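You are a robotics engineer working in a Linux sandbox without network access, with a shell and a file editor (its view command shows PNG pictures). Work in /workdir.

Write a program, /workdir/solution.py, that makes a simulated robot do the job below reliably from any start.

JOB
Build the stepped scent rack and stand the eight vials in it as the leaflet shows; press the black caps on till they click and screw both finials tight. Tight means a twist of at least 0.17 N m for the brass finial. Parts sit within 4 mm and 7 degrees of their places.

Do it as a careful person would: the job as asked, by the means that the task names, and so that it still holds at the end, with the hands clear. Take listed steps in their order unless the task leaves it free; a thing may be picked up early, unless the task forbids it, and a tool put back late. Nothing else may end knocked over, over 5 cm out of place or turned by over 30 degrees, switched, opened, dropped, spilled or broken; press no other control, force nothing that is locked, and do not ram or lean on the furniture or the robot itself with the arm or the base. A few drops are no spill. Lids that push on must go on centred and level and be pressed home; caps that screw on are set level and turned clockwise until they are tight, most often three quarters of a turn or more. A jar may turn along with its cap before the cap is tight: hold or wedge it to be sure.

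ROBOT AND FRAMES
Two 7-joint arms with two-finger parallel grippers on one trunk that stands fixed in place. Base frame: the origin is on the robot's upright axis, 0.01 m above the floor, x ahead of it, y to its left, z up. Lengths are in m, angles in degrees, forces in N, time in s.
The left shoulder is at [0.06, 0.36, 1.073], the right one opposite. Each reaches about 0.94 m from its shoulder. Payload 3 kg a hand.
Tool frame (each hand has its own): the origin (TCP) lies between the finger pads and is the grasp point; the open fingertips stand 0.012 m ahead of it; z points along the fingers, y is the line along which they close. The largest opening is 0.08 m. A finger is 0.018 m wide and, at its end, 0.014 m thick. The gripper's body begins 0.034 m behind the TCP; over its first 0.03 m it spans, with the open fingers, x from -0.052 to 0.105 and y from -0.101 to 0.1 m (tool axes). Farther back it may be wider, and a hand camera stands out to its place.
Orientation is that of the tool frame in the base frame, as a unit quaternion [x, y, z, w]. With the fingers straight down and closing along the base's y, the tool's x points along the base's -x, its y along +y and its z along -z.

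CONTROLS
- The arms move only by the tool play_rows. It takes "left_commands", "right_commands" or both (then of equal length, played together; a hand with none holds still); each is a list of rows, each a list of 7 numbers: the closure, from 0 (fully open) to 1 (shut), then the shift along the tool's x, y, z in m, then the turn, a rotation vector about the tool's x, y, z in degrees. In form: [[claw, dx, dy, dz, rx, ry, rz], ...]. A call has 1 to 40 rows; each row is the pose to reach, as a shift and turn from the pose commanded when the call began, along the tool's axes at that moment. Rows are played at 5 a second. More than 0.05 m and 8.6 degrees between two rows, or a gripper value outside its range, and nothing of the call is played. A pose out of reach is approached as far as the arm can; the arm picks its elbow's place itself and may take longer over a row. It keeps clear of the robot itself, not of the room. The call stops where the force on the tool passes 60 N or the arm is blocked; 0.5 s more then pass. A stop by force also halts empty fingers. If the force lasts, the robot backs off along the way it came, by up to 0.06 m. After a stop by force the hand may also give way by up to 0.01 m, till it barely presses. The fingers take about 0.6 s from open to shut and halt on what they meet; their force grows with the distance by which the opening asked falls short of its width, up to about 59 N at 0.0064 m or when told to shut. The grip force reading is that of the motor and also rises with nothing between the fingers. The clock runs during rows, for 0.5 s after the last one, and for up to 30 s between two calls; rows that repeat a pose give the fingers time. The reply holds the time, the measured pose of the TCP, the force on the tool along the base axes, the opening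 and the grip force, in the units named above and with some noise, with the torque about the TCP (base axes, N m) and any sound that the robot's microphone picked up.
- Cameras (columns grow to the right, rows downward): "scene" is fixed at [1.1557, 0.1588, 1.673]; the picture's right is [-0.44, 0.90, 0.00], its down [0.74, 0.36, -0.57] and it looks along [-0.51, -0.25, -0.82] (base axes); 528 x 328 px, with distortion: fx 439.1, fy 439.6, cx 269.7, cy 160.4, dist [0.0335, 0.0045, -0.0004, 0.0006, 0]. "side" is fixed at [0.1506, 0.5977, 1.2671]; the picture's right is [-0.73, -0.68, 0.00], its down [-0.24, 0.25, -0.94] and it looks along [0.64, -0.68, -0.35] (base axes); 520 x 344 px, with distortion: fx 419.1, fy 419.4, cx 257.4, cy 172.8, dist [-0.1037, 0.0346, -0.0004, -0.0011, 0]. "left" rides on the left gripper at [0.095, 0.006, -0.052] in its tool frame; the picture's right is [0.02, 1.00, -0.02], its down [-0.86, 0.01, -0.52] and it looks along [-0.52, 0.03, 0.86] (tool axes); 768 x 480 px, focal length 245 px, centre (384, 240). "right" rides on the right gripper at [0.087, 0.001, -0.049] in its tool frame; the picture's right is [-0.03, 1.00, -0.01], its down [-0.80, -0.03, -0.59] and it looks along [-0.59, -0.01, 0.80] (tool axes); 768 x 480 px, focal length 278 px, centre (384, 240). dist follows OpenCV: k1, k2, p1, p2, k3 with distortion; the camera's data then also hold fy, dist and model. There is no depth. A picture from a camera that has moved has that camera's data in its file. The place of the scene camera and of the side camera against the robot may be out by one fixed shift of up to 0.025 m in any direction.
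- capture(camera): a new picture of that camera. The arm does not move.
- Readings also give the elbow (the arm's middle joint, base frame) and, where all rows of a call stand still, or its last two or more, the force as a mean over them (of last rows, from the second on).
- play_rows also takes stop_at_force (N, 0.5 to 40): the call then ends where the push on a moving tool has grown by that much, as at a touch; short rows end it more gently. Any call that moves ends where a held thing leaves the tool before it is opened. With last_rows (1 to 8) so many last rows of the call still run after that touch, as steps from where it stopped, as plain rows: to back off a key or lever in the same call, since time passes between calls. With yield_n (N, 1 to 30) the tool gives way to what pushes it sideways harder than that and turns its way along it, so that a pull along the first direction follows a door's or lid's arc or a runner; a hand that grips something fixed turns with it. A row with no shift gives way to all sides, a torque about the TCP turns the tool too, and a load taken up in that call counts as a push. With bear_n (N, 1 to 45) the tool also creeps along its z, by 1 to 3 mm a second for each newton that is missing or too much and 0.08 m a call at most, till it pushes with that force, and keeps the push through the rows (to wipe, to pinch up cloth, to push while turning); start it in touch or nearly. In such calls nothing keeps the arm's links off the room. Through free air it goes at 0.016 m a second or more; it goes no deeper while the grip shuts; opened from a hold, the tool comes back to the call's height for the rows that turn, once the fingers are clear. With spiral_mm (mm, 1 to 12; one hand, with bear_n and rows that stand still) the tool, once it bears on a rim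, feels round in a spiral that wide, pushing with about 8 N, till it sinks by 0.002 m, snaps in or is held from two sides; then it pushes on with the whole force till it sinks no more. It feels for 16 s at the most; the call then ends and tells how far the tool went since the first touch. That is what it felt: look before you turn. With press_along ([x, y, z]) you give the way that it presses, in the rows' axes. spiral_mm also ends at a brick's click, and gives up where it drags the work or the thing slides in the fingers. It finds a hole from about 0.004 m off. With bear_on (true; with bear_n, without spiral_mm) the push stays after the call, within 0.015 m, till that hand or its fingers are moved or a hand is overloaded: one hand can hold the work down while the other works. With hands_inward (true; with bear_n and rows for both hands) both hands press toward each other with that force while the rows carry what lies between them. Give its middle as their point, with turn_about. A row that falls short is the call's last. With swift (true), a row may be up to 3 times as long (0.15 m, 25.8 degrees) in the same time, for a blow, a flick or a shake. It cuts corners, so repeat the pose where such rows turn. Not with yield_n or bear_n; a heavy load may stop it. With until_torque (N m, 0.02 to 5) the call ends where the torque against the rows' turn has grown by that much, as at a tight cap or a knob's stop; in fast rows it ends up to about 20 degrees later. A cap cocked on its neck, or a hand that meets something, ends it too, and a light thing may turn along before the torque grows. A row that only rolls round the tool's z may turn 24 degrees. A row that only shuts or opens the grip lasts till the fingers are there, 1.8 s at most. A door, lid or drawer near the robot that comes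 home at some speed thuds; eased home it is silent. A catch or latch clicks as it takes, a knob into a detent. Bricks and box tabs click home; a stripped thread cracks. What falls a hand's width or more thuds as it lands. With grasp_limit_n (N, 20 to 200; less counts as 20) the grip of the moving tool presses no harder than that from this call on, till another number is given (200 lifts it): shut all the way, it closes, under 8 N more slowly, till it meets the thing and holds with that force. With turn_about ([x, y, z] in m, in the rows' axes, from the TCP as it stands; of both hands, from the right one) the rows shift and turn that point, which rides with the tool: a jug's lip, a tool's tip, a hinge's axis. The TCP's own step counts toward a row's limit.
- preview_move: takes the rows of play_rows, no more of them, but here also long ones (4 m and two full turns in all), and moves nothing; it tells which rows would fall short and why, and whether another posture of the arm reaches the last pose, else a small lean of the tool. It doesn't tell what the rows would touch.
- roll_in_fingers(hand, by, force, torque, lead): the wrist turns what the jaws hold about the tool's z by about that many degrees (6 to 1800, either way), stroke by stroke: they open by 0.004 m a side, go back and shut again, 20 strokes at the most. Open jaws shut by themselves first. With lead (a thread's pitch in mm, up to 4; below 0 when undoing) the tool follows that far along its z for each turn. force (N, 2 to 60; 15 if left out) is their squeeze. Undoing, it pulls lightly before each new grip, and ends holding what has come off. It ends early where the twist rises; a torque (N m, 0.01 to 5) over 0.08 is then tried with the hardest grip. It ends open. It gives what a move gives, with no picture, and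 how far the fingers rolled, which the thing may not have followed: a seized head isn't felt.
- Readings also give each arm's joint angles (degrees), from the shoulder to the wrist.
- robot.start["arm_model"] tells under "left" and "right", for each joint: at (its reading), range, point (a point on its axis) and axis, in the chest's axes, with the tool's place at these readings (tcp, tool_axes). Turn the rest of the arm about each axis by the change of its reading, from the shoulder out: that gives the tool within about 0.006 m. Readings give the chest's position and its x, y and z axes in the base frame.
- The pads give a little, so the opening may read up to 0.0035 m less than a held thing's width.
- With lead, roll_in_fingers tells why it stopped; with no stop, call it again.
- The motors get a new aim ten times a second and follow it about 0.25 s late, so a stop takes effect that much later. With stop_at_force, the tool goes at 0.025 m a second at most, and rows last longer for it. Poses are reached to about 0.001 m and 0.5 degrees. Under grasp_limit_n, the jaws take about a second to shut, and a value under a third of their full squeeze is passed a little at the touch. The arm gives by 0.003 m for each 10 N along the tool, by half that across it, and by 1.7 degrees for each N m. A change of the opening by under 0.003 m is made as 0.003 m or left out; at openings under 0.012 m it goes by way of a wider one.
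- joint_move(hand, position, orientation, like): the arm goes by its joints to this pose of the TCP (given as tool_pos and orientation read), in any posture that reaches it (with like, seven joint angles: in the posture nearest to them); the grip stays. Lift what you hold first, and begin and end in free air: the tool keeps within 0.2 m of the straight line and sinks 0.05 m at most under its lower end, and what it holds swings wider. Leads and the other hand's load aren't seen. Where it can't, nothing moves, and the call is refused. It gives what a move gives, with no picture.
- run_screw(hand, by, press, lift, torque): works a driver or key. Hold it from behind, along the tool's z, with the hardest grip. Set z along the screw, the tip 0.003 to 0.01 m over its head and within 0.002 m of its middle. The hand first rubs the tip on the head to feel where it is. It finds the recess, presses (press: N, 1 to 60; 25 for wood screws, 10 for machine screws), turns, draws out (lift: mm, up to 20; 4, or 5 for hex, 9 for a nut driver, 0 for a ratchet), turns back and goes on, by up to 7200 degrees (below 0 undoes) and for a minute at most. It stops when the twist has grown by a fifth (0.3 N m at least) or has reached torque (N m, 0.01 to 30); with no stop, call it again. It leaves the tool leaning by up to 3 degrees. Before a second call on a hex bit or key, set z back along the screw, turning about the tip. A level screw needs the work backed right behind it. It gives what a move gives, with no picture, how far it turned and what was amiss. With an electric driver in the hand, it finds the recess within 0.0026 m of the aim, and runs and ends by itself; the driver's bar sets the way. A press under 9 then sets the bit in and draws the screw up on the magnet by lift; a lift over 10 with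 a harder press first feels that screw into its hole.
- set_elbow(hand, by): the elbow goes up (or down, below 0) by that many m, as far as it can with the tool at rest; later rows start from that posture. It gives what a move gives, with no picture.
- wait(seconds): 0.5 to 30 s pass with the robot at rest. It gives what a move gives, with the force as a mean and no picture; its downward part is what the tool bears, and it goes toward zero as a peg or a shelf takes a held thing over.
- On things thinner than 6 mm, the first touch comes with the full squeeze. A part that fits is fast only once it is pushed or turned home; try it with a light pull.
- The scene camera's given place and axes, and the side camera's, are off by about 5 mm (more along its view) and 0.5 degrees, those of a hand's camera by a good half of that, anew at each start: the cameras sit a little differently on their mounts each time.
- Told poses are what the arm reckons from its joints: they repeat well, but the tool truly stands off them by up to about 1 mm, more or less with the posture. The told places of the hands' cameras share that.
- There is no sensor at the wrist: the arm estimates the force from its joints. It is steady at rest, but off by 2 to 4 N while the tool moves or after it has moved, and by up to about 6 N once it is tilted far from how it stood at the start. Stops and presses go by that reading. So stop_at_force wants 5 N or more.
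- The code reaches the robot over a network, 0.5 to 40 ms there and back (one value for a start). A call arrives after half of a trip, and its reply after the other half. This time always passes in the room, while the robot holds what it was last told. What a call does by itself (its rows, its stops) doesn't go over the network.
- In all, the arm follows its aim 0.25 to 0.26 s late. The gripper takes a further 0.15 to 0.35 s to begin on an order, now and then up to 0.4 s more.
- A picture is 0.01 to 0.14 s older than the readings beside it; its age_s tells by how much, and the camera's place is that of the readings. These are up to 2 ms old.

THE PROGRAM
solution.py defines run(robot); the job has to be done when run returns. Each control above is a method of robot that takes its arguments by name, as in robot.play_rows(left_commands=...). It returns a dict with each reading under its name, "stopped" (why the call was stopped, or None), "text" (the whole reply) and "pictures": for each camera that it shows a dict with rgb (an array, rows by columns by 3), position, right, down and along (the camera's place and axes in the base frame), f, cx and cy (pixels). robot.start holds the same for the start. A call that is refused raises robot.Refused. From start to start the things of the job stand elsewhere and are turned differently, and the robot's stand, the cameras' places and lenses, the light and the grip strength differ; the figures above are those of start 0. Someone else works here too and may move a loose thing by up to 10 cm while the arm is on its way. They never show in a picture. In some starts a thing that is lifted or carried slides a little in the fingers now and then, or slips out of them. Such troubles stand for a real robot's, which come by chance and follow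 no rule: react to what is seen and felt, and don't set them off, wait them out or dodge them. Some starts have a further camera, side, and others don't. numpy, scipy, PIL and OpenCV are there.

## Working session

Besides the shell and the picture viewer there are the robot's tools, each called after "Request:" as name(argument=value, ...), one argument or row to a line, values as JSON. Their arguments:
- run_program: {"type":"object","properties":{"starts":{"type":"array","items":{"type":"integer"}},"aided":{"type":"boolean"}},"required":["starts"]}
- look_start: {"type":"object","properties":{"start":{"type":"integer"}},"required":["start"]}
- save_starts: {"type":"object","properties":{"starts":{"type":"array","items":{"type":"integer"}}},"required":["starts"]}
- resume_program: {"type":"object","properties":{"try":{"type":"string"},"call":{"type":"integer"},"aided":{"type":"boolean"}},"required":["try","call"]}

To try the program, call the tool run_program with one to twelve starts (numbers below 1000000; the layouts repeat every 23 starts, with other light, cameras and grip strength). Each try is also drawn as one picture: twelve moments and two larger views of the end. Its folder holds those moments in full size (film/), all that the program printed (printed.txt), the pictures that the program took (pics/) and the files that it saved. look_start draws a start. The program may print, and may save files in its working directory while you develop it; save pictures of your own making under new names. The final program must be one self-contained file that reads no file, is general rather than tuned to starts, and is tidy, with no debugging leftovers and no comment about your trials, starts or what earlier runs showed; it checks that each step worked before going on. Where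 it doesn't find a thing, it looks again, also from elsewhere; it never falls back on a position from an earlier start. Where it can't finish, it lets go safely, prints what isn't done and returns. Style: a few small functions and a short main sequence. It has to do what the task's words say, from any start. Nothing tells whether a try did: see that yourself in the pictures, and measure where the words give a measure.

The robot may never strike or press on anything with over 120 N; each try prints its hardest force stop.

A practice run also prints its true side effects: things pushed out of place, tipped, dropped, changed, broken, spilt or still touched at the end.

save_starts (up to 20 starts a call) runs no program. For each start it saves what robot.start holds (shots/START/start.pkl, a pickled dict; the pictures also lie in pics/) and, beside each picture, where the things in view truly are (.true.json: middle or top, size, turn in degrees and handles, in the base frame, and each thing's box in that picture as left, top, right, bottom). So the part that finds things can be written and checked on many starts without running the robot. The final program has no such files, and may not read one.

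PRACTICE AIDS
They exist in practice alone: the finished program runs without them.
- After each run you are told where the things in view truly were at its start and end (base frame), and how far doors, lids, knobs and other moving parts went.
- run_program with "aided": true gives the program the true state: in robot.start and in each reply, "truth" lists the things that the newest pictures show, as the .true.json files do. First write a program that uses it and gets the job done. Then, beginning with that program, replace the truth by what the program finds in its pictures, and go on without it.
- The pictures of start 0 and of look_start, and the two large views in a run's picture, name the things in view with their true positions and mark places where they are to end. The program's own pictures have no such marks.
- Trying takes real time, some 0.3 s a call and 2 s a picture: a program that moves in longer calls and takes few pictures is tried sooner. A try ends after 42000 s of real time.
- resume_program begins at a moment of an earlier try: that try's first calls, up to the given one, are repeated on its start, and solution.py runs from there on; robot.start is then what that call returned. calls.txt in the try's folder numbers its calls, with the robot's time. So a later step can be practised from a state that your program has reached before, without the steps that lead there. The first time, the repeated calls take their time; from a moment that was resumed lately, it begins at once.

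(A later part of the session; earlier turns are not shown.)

Request:
run_program(
  starts=[112,113,114,115,116,117,118,119,120,121,122,123],
)

```text
start 112: the program ran to its end; ended at 1124 s after 660 calls; force stops 0; side effects: none; picture: runs/037_start112/film.png
truly, at the start (base frame, m): stepped side middle [0.704, -0.163, 0.882], turned 82.0 degrees; stepped side middle [0.715, -0.115, 0.882], turned 81.0 degrees; three well rail middle [0.637, -0.533, 0.844], turned -85.0 degrees; red essence vial middle [0.753, 0.009, 0.856], turned -72.0 degrees; purple essence vial middle [0.604, 0.011, 0.856], turned 159.0 degrees; teal essence vial middle [0.674, -0.06, 0.856], turned 11.0 degrees; three well rail middle [0.711, -0.55, 0.844], turned 83.0 degrees; yellow essence vial middle [0.717, -0.066, 0.856], turned -90.0 degrees; pink essence vial middle [0.724, 0.034, 0.856], turned 30.0 degrees; blue essence vial middle [0.651, 0.006, 0.856], turned -94.0 degrees; two well rail middle [0.563, -0.545, 0.844], turned 88.0 degrees; orange essence vial middle [0.625, -0.046, 0.856], turned 42.0 degrees; green essence vial middle [0.786, -0.046, 0.856], turned 4.0 degrees; black pin cap middle [0.547, -0.209, 0.83], turned 5.0 degrees; black pin cap middle [0.569, -0.263, 0.838], turned -54.0 degrees; black pin cap middle [0.597, -0.404, 0.838], turned -39.0 degrees
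truly, at the end (base frame, m): stepped side middle [0.712, -0.215, 0.888], turned -97.0 degrees; stepped side middle [0.691, -0.385, 0.888], turned -97.0 degrees; three well rail middle [0.664, -0.296, 0.87], turned -97.0 degrees; red essence vial middle [0.67, -0.251, 0.892], turned -124.0 degrees; purple essence vial middle [0.665, -0.296, 0.892], turned 137.0 degrees; teal essence vial middle [0.659, -0.342, 0.892], turned -25.0 degrees; three well rail middle [0.702, -0.301, 0.897], turned 83.0 degrees; yellow essence vial middle [0.708, -0.256, 0.919], turned -109.0 degrees; pink essence vial middle [0.702, -0.301, 0.919], turned 9.0 degrees; blue essence vial middle [0.696, -0.346, 0.919], turned -131.0 degrees; two well rail middle [0.739, -0.304, 0.923], turned 83.0 degrees; orange essence vial middle [0.742, -0.278, 0.945], turned 20.0 degrees; green essence vial middle [0.736, -0.33, 0.945], turned -18.0 degrees; black pin cap middle [0.712, -0.215, 0.911], turned 29.0 degrees; black pin cap middle [0.691, -0.385, 0.911], turned -62.0 degrees; black pin cap middle [0.674, -0.21, 0.884], turned -46.0 degrees
brass finial: tight at 0.42 N m
brass finial: tight at 0.38 N m
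Done: the rack is built and the vials stand in it.

start 113: the program ran to its end; ended at 1318 s after 749 calls; force stops 0; side effects: none; picture: runs/037_start113/film.png
truly, at the start (base frame, m): stepped side middle [0.773, 0.023, 0.887], turned 96.0 degrees; stepped side middle [0.764, 0.09, 0.887], turned 95.0 degrees; three well rail middle [0.767, -0.365, 0.85], turned 71.0 degrees; red essence vial middle [0.622, 0.153, 0.861], turned -80.0 degrees; teal essence vial middle [0.774, 0.206, 0.861], turned -36.0 degrees; purple essence vial middle [0.703, 0.141, 0.861], turned 41.0 degrees; three well rail middle [0.69, -0.434, 0.849], turned -68.0 degrees; pink essence vial middle [0.648, 0.212, 0.861], turned -161.0 degrees; orange essence vial middle [0.778, 0.151, 0.861], turned 113.0 degrees; green essence vial middle [0.693, 0.185, 0.861], turned 149.0 degrees; two well rail middle [0.843, -0.328, 0.85], turned -98.0 degrees; yellow essence vial middle [0.744, 0.176, 0.861], turned 28.0 degrees; blue essence vial middle [0.647, 0.112, 0.861], turned 0.0 degrees; black pin cap middle [0.681, -0.061, 0.843], turned -164.0 degrees; black pin cap middle [0.678, 0.058, 0.843], turned -18.0 degrees; black pin cap middle [0.637, -0.25, 0.836], turned 65.0 degrees
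truly, at the end (base frame, m): stepped side middle [0.796, -0.198, 0.893], turned -85.0 degrees; stepped side middle [0.78, -0.026, 0.893], turned -85.0 degrees; three well rail middle [0.75, -0.116, 0.875], turned 96.0 degrees; red essence vial middle [0.746, -0.069, 0.898], turned -99.0 degrees; teal essence vial middle [0.751, -0.116, 0.898], turned -31.0 degrees; purple essence vial middle [0.755, -0.161, 0.898], turned 19.0 degrees; three well rail middle [0.789, -0.112, 0.902], turned -85.0 degrees; pink essence vial middle [0.785, -0.065, 0.924], turned 145.0 degrees; orange essence vial middle [0.789, -0.113, 0.924], turned 100.0 degrees; green essence vial middle [0.792, -0.158, 0.924], turned 124.0 degrees; two well rail middle [0.826, -0.108, 0.929], turned -85.0 degrees; yellow essence vial middle [0.824, -0.081, 0.951], turned 18.0 degrees; blue essence vial middle [0.829, -0.133, 0.951], turned -39.0 degrees; black pin cap middle [0.758, -0.201, 0.89], turned -143.0 degrees; black pin cap middle [0.742, -0.029, 0.89], turned -89.0 degrees; black pin cap middle [0.796, -0.198, 0.917], turned 101.0 degrees
black cap: the fingers do not hold it
brass finial: tight at 0.38 N m
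brass finial: tight at 0.38 N m
Done: the rack is built and the vials stand in it.

start 114: the program ran to its end; ended at 1184 s after 710 calls; force stops 0; side effects: none; picture: runs/037_start114/film.png
truly, at the start (base frame, m): stepped side middle [0.758, -0.162, 0.888], turned 94.0 degrees; stepped side middle [0.74, -0.074, 0.888], turned 88.0 degrees; three well rail middle [0.702, -0.554, 0.849], turned 77.0 degrees; red essence vial middle [0.777, -0.044, 0.861], turned 92.0 degrees; teal essence vial middle [0.697, 0.015, 0.861], turned 88.0 degrees; purple essence vial middle [0.652, 0.007, 0.861], turned -90.0 degrees; three well rail middle [0.629, -0.547, 0.849], turned 83.0 degrees; pink essence vial middle [0.614, -0.036, 0.861], turned -35.0 degrees; orange essence vial middle [0.737, 0.009, 0.861], turned 76.0 degrees; green essence vial middle [0.653, -0.035, 0.861], turned 30.0 degrees; two well rail middle [0.778, -0.561, 0.849], turned 84.0 degrees; yellow essence vial middle [0.624, -0.073, 0.861], turned 5.0 degrees; blue essence vial middle [0.734, -0.027, 0.861], turned 81.0 degrees; black pin cap middle [0.596, -0.415, 0.843], turned -75.0 degrees; black pin cap middle [0.597, -0.276, 0.843], turned -145.0 degrees; black pin cap middle [0.646, -0.121, 0.843], turned -98.0 degrees
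truly, at the end (base frame, m): stepped side middle [0.752, -0.21, 0.894], turned -92.0 degrees; stepped side middle [0.748, -0.385, 0.894], turned -92.0 degrees; three well rail middle [0.75, -0.297, 0.903], turned 89.0 degrees; red essence vial middle [0.713, -0.25, 0.898], turned 61.0 degrees; teal essence vial middle [0.711, -0.297, 0.898], turned 72.0 degrees; purple essence vial middle [0.711, -0.343, 0.898], turned -116.0 degrees; three well rail middle [0.711, -0.297, 0.876], turned 89.0 degrees; pink essence vial middle [0.751, -0.251, 0.926], turned -51.0 degrees; orange essence vial middle [0.75, -0.298, 0.926], turned 66.0 degrees; green essence vial middle [0.749, -0.344, 0.926], turned -16.0 degrees; two well rail middle [0.789, -0.298, 0.93], turned 89.0 degrees; yellow essence vial middle [0.789, -0.271, 0.953], turned -41.0 degrees; blue essence vial middle [0.788, -0.326, 0.953], turned -11.0 degrees; black pin cap middle [0.708, -0.384, 0.89], turned -76.0 degrees; black pin cap middle [0.748, -0.385, 0.918], turned -132.0 degrees; black pin cap middle [0.752, -0.21, 0.918], turned -160.0 degrees
brass finial: tight at 0.40 N m
brass finial: tight at 0.46 N m
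Done: the rack is built and the vials stand in it.

start 115: the program ran to its end; ended at 1397 s after 816 calls; force stops 0; side effects: none; picture: runs/037_start115/film.png
truly, at the start (base frame, m): stepped side middle [0.776, 0.078, 0.871], turned 96.0 degrees; stepped side middle [0.77, 0.129, 0.871], turned 96.0 degrees; three well rail middle [0.84, -0.324, 0.832], turned 94.0 degrees; red essence vial middle [0.627, 0.212, 0.844], turned -22.0 degrees; teal essence vial middle [0.82, 0.229, 0.844], turned 35.0 degrees; pink essence vial middle [0.726, 0.234, 0.844], turned 70.0 degrees; three well rail middle [0.658, -0.408, 0.817], turned -84.0 degrees; green essence vial middle [0.834, 0.166, 0.844], turned -101.0 degrees; purple essence vial middle [0.679, 0.225, 0.844], turned -112.0 degrees; yellow essence vial middle [0.771, 0.177, 0.844], turned 162.0 degrees; two well rail middle [0.765, -0.379, 0.831], turned 101.0 degrees; orange essence vial middle [0.633, 0.104, 0.844], turned 163.0 degrees; blue essence vial middle [0.628, 0.166, 0.844], turned -63.0 degrees; black pin cap middle [0.681, 0.034, 0.826], turned -66.0 degrees; black pin cap middle [0.669, 0.103, 0.826], turned 158.0 degrees; black pin cap middle [0.71, -0.249, 0.826], turned 172.0 degrees
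truly, at the end (base frame, m): stepped side middle [0.806, -0.168, 0.877], turned -84.0 degrees; stepped side middle [0.786, 0.009, 0.877], turned -84.0 degrees; three well rail middle [0.797, -0.08, 0.886], turned 97.0 degrees; red essence vial middle [0.753, -0.037, 0.882], turned -16.0 degrees; teal essence vial middle [0.758, -0.085, 0.882], turned 41.0 degrees; pink essence vial middle [0.764, -0.132, 0.882], turned 61.0 degrees; three well rail middle [0.758, -0.084, 0.859], turned -84.0 degrees; green essence vial middle [0.791, -0.033, 0.909], turned -95.0 degrees; purple essence vial middle [0.798, -0.079, 0.909], turned -165.0 degrees; yellow essence vial middle [0.802, -0.127, 0.909], turned 139.0 degrees; two well rail middle [0.836, -0.076, 0.914], turned 96.0 degrees; orange essence vial middle [0.833, -0.048, 0.937], turned 154.0 degrees; blue essence vial middle [0.838, -0.103, 0.937], turned -72.0 degrees; black pin cap middle [0.767, -0.172, 0.873], turned -46.0 degrees; black pin cap middle [0.806, -0.168, 0.901], turned 179.0 degrees; black pin cap middle [0.786, 0.009, 0.901], turned 103.0 degrees
brass finial: tight at 0.43 N m
brass finial: tight at 0.37 N m
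Done: the rack is built and the vials stand in it.

start 116: the program ran to its end; ended at 1093 s after 615 calls; force stops 0; side effects: none; picture: runs/037_start116/film.png
truly, at the start (base frame, m): stepped side middle [0.761, -0.104, 0.874], turned 85.0 degrees; stepped side middle [0.765, -0.053, 0.874], turned 85.0 degrees; three well rail middle [0.751, -0.495, 0.835], turned 88.0 degrees; red essence vial middle [0.652, 0.076, 0.847], turned 12.0 degrees; green essence vial middle [0.82, -0.003, 0.847], turned -91.0 degrees; orange essence vial middle [0.708, 0.024, 0.847], turned -30.0 degrees; three well rail middle [0.631, -0.488, 0.835], turned 78.0 degrees; pink essence vial middle [0.663, -0.042, 0.847], turned 162.0 degrees; yellow essence vial middle [0.752, 0.043, 0.847], turned -1.0 degrees; teal essence vial middle [0.699, 0.068, 0.847], turned -170.0 degrees; two well rail middle [0.687, -0.493, 0.835], turned 83.0 degrees; purple essence vial middle [0.769, -0.006, 0.847], turned 10.0 degrees; blue essence vial middle [0.657, 0.006, 0.847], turned -158.0 degrees; black pin cap middle [0.604, -0.079, 0.821], turned -12.0 degrees; black pin cap middle [0.6, -0.289, 0.829], turned 122.0 degrees; black pin cap middle [0.635, -0.232, 0.829], turned 85.0 degrees
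truly, at the end (base frame, m): stepped side middle [0.759, -0.173, 0.88], turned -96.0 degrees; stepped side middle [0.743, -0.349, 0.88], turned -95.0 degrees; three well rail middle [0.712, -0.258, 0.862], turned 85.0 degrees; red essence vial middle [0.718, -0.21, 0.885], turned -23.0 degrees; green essence vial middle [0.712, -0.257, 0.885], turned -142.0 degrees; orange essence vial middle [0.709, -0.305, 0.885], turned -66.0 degrees; three well rail middle [0.752, -0.262, 0.889], turned 85.0 degrees; pink essence vial middle [0.757, -0.214, 0.912], turned 138.0 degrees; yellow essence vial middle [0.752, -0.262, 0.912], turned -17.0 degrees; teal essence vial middle [0.748, -0.309, 0.912], turned 139.0 degrees; two well rail middle [0.79, -0.264, 0.917], turned 85.0 degrees; purple essence vial middle [0.793, -0.236, 0.94], turned -10.0 degrees; blue essence vial middle [0.788, -0.291, 0.94], turned 167.0 degrees; black pin cap middle [0.759, -0.173, 0.904], turned 8.0 degrees; black pin cap middle [0.72, -0.169, 0.876], turned 101.0 degrees; black pin cap middle [0.743, -0.349, 0.904], turned 95.0 degrees
brass finial: tight at 0.36 N m
brass finial: tight at 0.41 N m
Done: the rack is built and the vials stand in it.

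start 117: the program ran to its end; ended at 1219 s after 685 calls; force stops 0; side effects: none; picture: runs/037_start117/film.png
truly, at the start (base frame, m): stepped side middle [0.721, -0.133, 0.886], turned 88.0 degrees; stepped side middle [0.726, -0.055, 0.886], turned 86.0 degrees; three well rail middle [0.661, -0.516, 0.847], turned 90.0 degrees; red essence vial middle [0.804, 0.031, 0.859], turned 7.0 degrees; teal essence vial middle [0.746, -0.003, 0.859], turned -89.0 degrees; purple essence vial middle [0.794, -0.019, 0.859], turned 67.0 degrees; three well rail middle [0.574, -0.493, 0.847], turned 82.0 degrees; pink essence vial middle [0.68, 0.084, 0.859], turned -36.0 degrees; orange essence vial middle [0.616, 0.085, 0.859], turned -49.0 degrees; green essence vial middle [0.601, 0.037, 0.859], turned -153.0 degrees; two well rail middle [0.751, -0.505, 0.847], turned 98.0 degrees; yellow essence vial middle [0.682, -0.015, 0.859], turned 161.0 degrees; blue essence vial middle [0.603, -0.023, 0.859], turned 71.0 degrees; black pin cap middle [0.569, -0.267, 0.841], turned -175.0 degrees; black pin cap middle [0.582, -0.3, 0.841], turned -164.0 degrees; black pin cap middle [0.593, -0.115, 0.841], turned -125.0 degrees
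truly, at the end (base frame, m): stepped side middle [0.721, -0.175, 0.892], turned -94.0 degrees; stepped side middle [0.711, -0.352, 0.892], turned -94.0 degrees; three well rail middle [0.677, -0.261, 0.874], turned 87.0 degrees; red essence vial middle [0.68, -0.213, 0.896], turned -41.0 degrees; teal essence vial middle [0.677, -0.261, 0.896], turned -107.0 degrees; purple essence vial middle [0.674, -0.308, 0.896], turned 48.0 degrees; three well rail middle [0.716, -0.263, 0.901], turned 87.0 degrees; pink essence vial middle [0.719, -0.216, 0.924], turned -70.0 degrees; orange essence vial middle [0.716, -0.263, 0.924], turned -67.0 degrees; green essence vial middle [0.713, -0.31, 0.924], turned 174.0 degrees; two well rail middle [0.756, -0.266, 0.929], turned 87.0 degrees; yellow essence vial middle [0.757, -0.238, 0.951], turned 143.0 degrees; blue essence vial middle [0.754, -0.293, 0.951], turned 52.0 degrees; black pin cap middle [0.682, -0.172, 0.888], turned 166.0 degrees; black pin cap middle [0.671, -0.35, 0.888], turned -138.0 degrees; black pin cap middle [0.711, -0.352, 0.916], turned 156.0 degrees
brass finial: tight at 0.39 N m
brass finial: tight at 0.39 N m
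Done: the rack is built and the vials stand in it.

start 118: the program ran to its end; ended at 1315 s after 750 calls; force stops 0; side effects: none; picture: runs/037_start118/film.png
truly, at the start (base frame, m): stepped side middle [0.747, 0.059, 0.889], turned 91.0 degrees; stepped side middle [0.747, 0.11, 0.889], turned 91.0 degrees; three well rail middle [0.718, -0.348, 0.85], turned 91.0 degrees; red essence vial middle [0.695, 0.215, 0.862], turned -86.0 degrees; teal essence vial middle [0.726, 0.158, 0.862], turned 127.0 degrees; purple essence vial middle [0.744, 0.235, 0.862], turned 129.0 degrees; three well rail middle [0.61, -0.389, 0.846], turned 94.0 degrees; pink essence vial middle [0.684, 0.152, 0.862], turned -72.0 degrees; orange essence vial middle [0.782, 0.172, 0.862], turned 73.0 degrees; green essence vial middle [0.628, 0.2, 0.862], turned -2.0 degrees; two well rail middle [0.779, -0.335, 0.85], turned 84.0 degrees; yellow essence vial middle [0.623, 0.114, 0.862], turned 46.0 degrees; blue essence vial middle [0.618, 0.16, 0.862], turned 152.0 degrees; black pin cap middle [0.588, -0.074, 0.836], turned -88.0 degrees; black pin cap middle [0.656, 0.071, 0.844], turned 166.0 degrees; black pin cap middle [0.59, -0.168, 0.836], turned -8.0 degrees
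truly, at the end (base frame, m): stepped side middle [0.756, -0.188, 0.895], turned -90.0 degrees; stepped side middle [0.753, -0.01, 0.895], turned -90.0 degrees; three well rail middle [0.715, -0.099, 0.877], turned 91.0 degrees; red essence vial middle [0.714, -0.051, 0.9], turned -85.0 degrees; teal essence vial middle [0.715, -0.099, 0.9], turned 127.0 degrees; purple essence vial middle [0.716, -0.146, 0.9], turned 145.0 degrees; three well rail middle [0.755, -0.099, 0.905], turned 91.0 degrees; pink essence vial middle [0.754, -0.052, 0.927], turned -71.0 degrees; orange essence vial middle [0.754, -0.1, 0.927], turned 74.0 degrees; green essence vial middle [0.757, -0.147, 0.927], turned -46.0 degrees; two well rail middle [0.794, -0.099, 0.932], turned 91.0 degrees; yellow essence vial middle [0.793, -0.071, 0.955], turned 32.0 degrees; blue essence vial middle [0.794, -0.127, 0.955], turned 123.0 degrees; black pin cap middle [0.756, -0.188, 0.919], turned -70.0 degrees; black pin cap middle [0.713, -0.01, 0.893], turned -148.0 degrees; black pin cap middle [0.753, -0.01, 0.919], turned 23.0 degrees
brass finial: tight at 0.50 N m
brass finial: tight at 0.33 N m
Done: the rack is built and the vials stand in it.

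start 119: the program ran to its end; ended at 1316 s after 766 calls; force stops 0; side effects: none; picture: runs/037_start119/film.png
truly, at the start (base frame, m): stepped side middle [0.778, -0.038, 0.885], turned 94.0 degrees; stepped side middle [0.766, 0.031, 0.885], turned 96.0 degrees; three well rail middle [0.773, -0.41, 0.848], turned 103.0 degrees; red essence vial middle [0.705, 0.069, 0.859], turned 44.0 degrees; purple essence vial middle [0.691, 0.152, 0.859], turned -67.0 degrees; teal essence vial middle [0.647, 0.152, 0.859], turned 3.0 degrees; three well rail middle [0.71, -0.401, 0.848], turned 107.0 degrees; yellow essence vial middle [0.733, 0.147, 0.859], turned 165.0 degrees; pink essence vial middle [0.816, 0.086, 0.859], turned -20.0 degrees; blue essence vial middle [0.659, 0.09, 0.859], turned -94.0 degrees; two well rail middle [0.864, -0.387, 0.848], turned 103.0 degrees; orange essence vial middle [0.754, 0.11, 0.859], turned 177.0 degrees; green essence vial middle [0.808, 0.145, 0.859], turned -124.0 degrees; black pin cap middle [0.636, -0.224, 0.834], turned 0.0 degrees; black pin cap middle [0.71, -0.272, 0.841], turned -158.0 degrees; black pin cap middle [0.641, -0.07, 0.841], turned -52.0 degrees
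truly, at the end (base frame, m): stepped side middle [0.801, -0.256, 0.891], turned -84.0 degrees; stepped side middle [0.784, -0.085, 0.891], turned -84.0 degrees; three well rail middle [0.754, -0.175, 0.873], turned 96.0 degrees; red essence vial middle [0.749, -0.129, 0.895], turned 34.0 degrees; purple essence vial middle [0.755, -0.175, 0.895], turned -76.0 degrees; teal essence vial middle [0.76, -0.221, 0.895], turned -20.0 degrees; three well rail middle [0.793, -0.171, 0.9], turned 96.0 degrees; yellow essence vial middle [0.787, -0.125, 0.922], turned 126.0 degrees; pink essence vial middle [0.793, -0.171, 0.922], turned -75.0 degrees; blue essence vial middle [0.798, -0.217, 0.922], turned -118.0 degrees; two well rail middle [0.83, -0.166, 0.927], turned 96.0 degrees; orange essence vial middle [0.827, -0.14, 0.949], turned 138.0 degrees; green essence vial middle [0.833, -0.193, 0.949], turned -140.0 degrees; black pin cap middle [0.784, -0.085, 0.914], turned 20.0 degrees; black pin cap middle [0.763, -0.26, 0.888], turned -150.0 degrees; black pin cap middle [0.801, -0.256, 0.914], turned -60.0 degrees
brass finial: tight at 0.38 N m
brass finial: tight at 0.55 N m
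Done: the rack is built and the vials stand in it.

start 120: the program ran to its end; ended at 1701 s after 982 calls; force stops 0; side effects: none; picture: runs/037_start120/film.png
truly, at the start (base frame, m): stepped side middle [0.835, 0.139, 0.886], turned 97.0 degrees; stepped side middle [0.819, 0.163, 0.886], turned 95.0 degrees; three well rail middle [0.929, -0.231, 0.85], turned -80.0 degrees; red essence vial middle [0.78, 0.252, 0.861], turned 4.0 degrees; green essence vial middle [0.709, 0.18, 0.861], turned 9.0 degrees; teal essence vial middle [0.706, 0.304, 0.861], turned 31.0 degrees; three well rail middle [0.787, -0.269, 0.85], turned 101.0 degrees; orange essence vial middle [0.842, 0.325, 0.861], turned 49.0 degrees; yellow essence vial middle [0.746, 0.27, 0.861], turned 68.0 degrees; blue essence vial middle [0.806, 0.277, 0.861], turned 40.0 degrees; two well rail middle [0.857, -0.243, 0.85], turned -85.0 degrees; pink essence vial middle [0.892, 0.243, 0.861], turned 20.0 degrees; purple essence vial middle [0.692, 0.246, 0.861], turned 178.0 degrees; black pin cap middle [0.684, 0.084, 0.836], turned 148.0 degrees; black pin cap middle [0.731, 0.075, 0.844], turned 164.0 degrees; black pin cap middle [0.701, -0.07, 0.836], turned 164.0 degrees
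truly, at the end (base frame, m): stepped side middle [0.865, -0.091, 0.892], turned -83.0 degrees; stepped side middle [0.846, 0.075, 0.892], turned -83.0 degrees; three well rail middle [0.856, -0.008, 0.901], turned -84.0 degrees; red essence vial middle [0.814, 0.031, 0.896], turned 10.0 degrees; green essence vial middle [0.818, -0.013, 0.896], turned 11.0 degrees; teal essence vial middle [0.824, -0.058, 0.896], turned 22.0 degrees; three well rail middle [0.819, -0.013, 0.875], turned 97.0 degrees; orange essence vial middle [0.85, 0.036, 0.922], turned 56.0 degrees; yellow essence vial middle [0.856, -0.009, 0.922], turned 74.0 degrees; blue essence vial middle [0.86, -0.052, 0.922], turned 5.0 degrees; two well rail middle [0.893, -0.003, 0.927], turned -83.0 degrees; pink essence vial middle [0.891, 0.022, 0.948], turned -34.0 degrees; purple essence vial middle [0.896, -0.03, 0.948], turned 169.0 degrees; black pin cap middle [0.846, 0.075, 0.915], turned 114.0 degrees; black pin cap middle [0.809, 0.07, 0.889], turned -174.0 degrees; black pin cap middle [0.829, -0.095, 0.889], turned 172.0 degrees
brass finial: tight at 0.44 N m
brass finial: tight at 0.40 N m
Done: the rack is built and the vials stand in it.

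start 121: the program ran to its end; ended at 1224 s after 672 calls; force stops 0; side effects: none; picture: runs/037_start121/film.png
truly, at the start (base frame, m): stepped side middle [0.739, -0.064, 0.881], turned 93.0 degrees; stepped side middle [0.737, -0.013, 0.881], turned 93.0 degrees; three well rail middle [0.723, -0.452, 0.842], turned 87.0 degrees; red essence vial middle [0.674, 0.115, 0.854], turned -50.0 degrees; green essence vial middle [0.63, 0.105, 0.854], turned -135.0 degrees; orange essence vial middle [0.764, 0.048, 0.854], turned 12.0 degrees; three well rail middle [0.642, -0.462, 0.842], turned 84.0 degrees; pink essence vial middle [0.596, -0.003, 0.854], turned -132.0 degrees; yellow essence vial middle [0.785, 0.076, 0.854], turned -10.0 degrees; teal essence vial middle [0.661, 0.036, 0.854], turned 43.0 degrees; two well rail middle [0.785, -0.444, 0.842], turned 80.0 degrees; purple essence vial middle [0.714, 0.108, 0.854], turned 10.0 degrees; blue essence vial middle [0.725, 0.034, 0.854], turned 111.0 degrees; black pin cap middle [0.638, -0.014, 0.836], turned -90.0 degrees; black pin cap middle [0.579, -0.077, 0.828], turned 85.0 degrees; black pin cap middle [0.653, -0.184, 0.836], turned -180.0 degrees
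truly, at the end (base frame, m): stepped side middle [0.746, -0.13, 0.886], turned -88.0 degrees; stepped side middle [0.754, -0.305, 0.886], turned -88.0 degrees; three well rail middle [0.75, -0.218, 0.896], turned 93.0 degrees; red essence vial middle [0.709, -0.173, 0.891], turned -62.0 degrees; green essence vial middle [0.712, -0.219, 0.891], turned -144.0 degrees; orange essence vial middle [0.713, -0.266, 0.891], turned -15.0 degrees; three well rail middle [0.711, -0.22, 0.868], turned 93.0 degrees; pink essence vial middle [0.748, -0.171, 0.918], turned -142.0 degrees; yellow essence vial middle [0.75, -0.218, 0.918], turned -53.0 degrees; teal essence vial middle [0.753, -0.264, 0.918], turned 16.0 degrees; two well rail middle [0.789, -0.216, 0.923], turned 93.0 degrees; purple essence vial middle [0.787, -0.189, 0.945], turned -1.0 degrees; blue essence vial middle [0.79, -0.244, 0.945], turned 95.0 degrees; black pin cap middle [0.754, -0.305, 0.91], turned -92.0 degrees; black pin cap middle [0.746, -0.13, 0.91], turned 88.0 degrees; black pin cap middle [0.707, -0.132, 0.883], turned -177.0 degrees
brass finial: tight at 0.41 N m
brass finial: tight at 0.39 N m
Done: the rack is built and the vials stand in it.

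start 122: the program ran to its end; ended at 584 s after 257 calls; force stops 0; side effects: none; picture: runs/037_start122/film.png
truly, at the start (base frame, m): stepped side middle [0.754, 0.044, 0.875], turned 91.0 degrees; stepped side middle [0.756, 0.096, 0.875], turned 94.0 degrees; three well rail middle [0.817, -0.349, 0.837], turned 91.0 degrees; red essence vial middle [0.726, 0.168, 0.848], turned -82.0 degrees; teal essence vial middle [0.689, 0.123, 0.848], turned -56.0 degrees; purple essence vial middle [0.792, 0.214, 0.848], turned 160.0 degrees; three well rail middle [0.656, -0.356, 0.837], turned 90.0 degrees; pink essence vial middle [0.679, 0.181, 0.848], turned 103.0 degrees; orange essence vial middle [0.747, 0.125, 0.848], turned 39.0 degrees; green essence vial middle [0.651, 0.11, 0.848], turned -77.0 degrees; two well rail middle [0.734, -0.378, 0.837], turned 106.0 degrees; yellow essence vial middle [0.619, 0.144, 0.848], turned 29.0 degrees; blue essence vial middle [0.792, 0.164, 0.848], turned 151.0 degrees; black pin cap middle [0.768, 0.003, 0.83], turned 167.0 degrees; black pin cap middle [0.599, 0.059, 0.823], turned -129.0 degrees; black pin cap middle [0.654, -0.096, 0.83], turned 114.0 degrees
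truly, at the end (base frame, m): stepped side middle [0.771, -0.21, 0.88], turned -88.0 degrees; stepped side middle [0.765, -0.039, 0.88], turned -88.0 degrees; three well rail middle [0.765, -0.252, 0.873], turned 112.0 degrees; red essence vial middle [0.726, 0.168, 0.848], turned -82.0 degrees; teal essence vial middle [0.689, 0.123, 0.848], turned -56.0 degrees; purple essence vial middle [0.792, 0.214, 0.848], turned 160.0 degrees; three well rail middle [0.73, -0.126, 0.863], turned 92.0 degrees; pink essence vial middle [0.679, 0.181, 0.848], turned 103.0 degrees; orange essence vial middle [0.747, 0.125, 0.848], turned 39.0 degrees; green essence vial middle [0.651, 0.11, 0.848], turned -77.0 degrees; two well rail middle [0.734, -0.378, 0.837], turned 106.0 degrees; yellow essence vial middle [0.619, 0.144, 0.848], turned 29.0 degrees; blue essence vial middle [0.792, 0.164, 0.848], turned 151.0 degrees; black pin cap middle [0.768, 0.003, 0.83], turned 167.0 degrees; black pin cap middle [0.599, 0.059, 0.823], turned -129.0 degrees; black pin cap middle [0.654, -0.096, 0.83], turned 114.0 degrees
maple three well rail: it slipped out of the fingers
maple three well rail: no hand can get at it
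maple three well rail: no hand can get at it
maple three well rail: no hand can get at it
maple three well rail: no hand can get at it
Not done: maple three well rail: no hand can get at it. Not fitted: maple three well rail, maple two well rail, red vial, orange vial, yellow vial, green vial, teal vial, blue vial, purple vial, pink vial, black cap, black cap, black cap, black cap, brass finial, brass finial.

start 123: the program ran to its end; ended at 1071 s after 581 calls; force stops 0; side effects: none; picture: runs/037_start123/film.png
truly, at the start (base frame, m): stepped side middle [0.818, -0.184, 0.869], turned 87.0 degrees; stepped side middle [0.821, -0.136, 0.869], turned 87.0 degrees; three well rail middle [0.83, -0.565, 0.833], turned 87.0 degrees; red essence vial middle [0.706, 0.004, 0.844], turned -69.0 degrees; purple essence vial middle [0.693, -0.091, 0.844], turned 59.0 degrees; teal essence vial middle [0.75, -0.1, 0.844], turned -135.0 degrees; three well rail middle [0.692, -0.565, 0.833], turned 102.0 degrees; orange essence vial middle [0.83, -0.035, 0.844], turned -166.0 degrees; green essence vial middle [0.763, -0.043, 0.844], turned -80.0 degrees; pink essence vial middle [0.888, -0.075, 0.844], turned 15.0 degrees; two well rail middle [0.773, -0.547, 0.833], turned 88.0 degrees; blue essence vial middle [0.876, -0.041, 0.844], turned -120.0 degrees; yellow essence vial middle [0.73, -0.061, 0.844], turned 108.0 degrees; black pin cap middle [0.649, -0.342, 0.819], turned -50.0 degrees; black pin cap middle [0.682, -0.354, 0.827], turned 104.0 degrees; black pin cap middle [0.649, -0.414, 0.819], turned 2.0 degrees
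truly, at the end (base frame, m): stepped side middle [0.818, -0.249, 0.875], turned -94.0 degrees; stepped side middle [0.807, -0.415, 0.875], turned -94.0 degrees; three well rail middle [0.812, -0.332, 0.884], turned 87.0 degrees; red essence vial middle [0.706, 0.004, 0.844], turned -69.0 degrees; purple essence vial middle [0.693, -0.091, 0.844], turned 59.0 degrees; teal essence vial middle [0.75, -0.1, 0.844], turned -135.0 degrees; three well rail middle [0.776, -0.33, 0.858], turned 87.0 degrees; orange essence vial middle [0.83, -0.035, 0.844], turned -166.0 degrees; green essence vial middle [0.763, -0.043, 0.844], turned -80.0 degrees; pink essence vial middle [0.889, -0.075, 0.844], turned 15.0 degrees; two well rail middle [0.85, -0.335, 0.91], turned 86.0 degrees; blue essence vial middle [0.876, -0.041, 0.844], turned -120.0 degrees; yellow essence vial middle [0.73, -0.061, 0.844], turned 108.0 degrees; black pin cap middle [0.807, -0.415, 0.897], turned -39.0 degrees; black pin cap middle [0.781, -0.246, 0.872], turned 79.0 degrees; black pin cap middle [0.77, -0.412, 0.872], turned 14.0 degrees
black cap: it slipped out of the fingers
brass finial: tight at 0.49 N m
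brass finial: it does not sit in its place
brass finial: no hand can get at it
brass finial: no hand can get at it
brass finial: no hand can get at it
brass finial: no hand can get at it
Not done: brass finial: no hand can get at it. Not fitted: red vial, orange vial, yellow vial, green vial, teal vial, blue vial, purple vial, pink vial, brass finial.
```

```bash
cd /workdir; ls runs | tail -30; ls runs/037_start122 runs/037_start122/film; ls runs/037_start122/pics | wc -l; tail -60 runs/037_start122/calls.txt | cut -c1-200
```

```text
033_start2
033_start20
034_start100
034_start101
034_start102
034_start103
034_start104
034_start105
034_start106
034_start107
034_start108
034_start109
034_start110
034_start111
035_start101
035_start107
035_start108
035_start110
037_start112
037_start113
037_start114
037_start115
037_start116
037_start117
037_start118
037_start119
037_start120
037_start121
037_start122
037_start123
runs/037_start122:
calls.txt
film
film.png
pics
printed.txt
solution.py

runs/037_start122/film:
00_0s.png
01_23s.png
02_43s.png
03_101s.png
04_121s.png
05_152s.png
06_182s.png
07_226s.png
08_268s.png
09_374s.png
10_462s.png
11_584s.png
162
198 422.5 s play_rows
199 422.6 s capture
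200 424.1 s play_rows
201 424.1 s capture
202 428.9 s play_rows
203 432.4 s play_rows
204 433.1 s joint_move
205 435.9 s play_rows
206 435.9 s capture
207 438.9 s play_rows
208 438.9 s capture
209 442.1 s play_rows
210 442.1 s capture
211 444.3 s play_rows
212 444.3 s capture
213 447.5 s play_rows
214 447.5 s capture
215 450.5 s play_rows
216 454.1 s play_rows
217 454.9 s joint_move
218 458.6 s play_rows
219 458.7 s capture
220 461.6 s play_rows
221 461.6 s capture
222 464.6 s play_rows
223 464.6 s capture
224 468.0 s play_rows
225 468.0 s capture
226 471.2 s play_rows
227 471.2 s capture
228 502.5 s play_rows
229 507.1 s play_rows
230 508.3 s joint_move
231 510.9 s play_rows
232 510.9 s capture
233 513.9 s play_rows
234 513.9 s capture
235 517.0 s play_rows
236 517.1 s capture
237 519.2 s play_rows
238 519.2 s capture
239 522.4 s play_rows
240 522.4 s capture
241 525.3 s play_rows
242 528.5 s play_rows
243 529.3 s joint_move
244 533.0 s play_rows
245 533.0 s capture
246 536.0 s play_rows
247 536.0 s capture
248 539.0 s play_rows
249 539.0 s capture
250 542.4 s play_rows
251 542.4 s capture
252 545.6 s play_rows
253 545.6 s capture
254 576.7 s play_rows
255 581.5 s play_rows
256 582.4 s play_rows
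257 583.9 s joint_move
```

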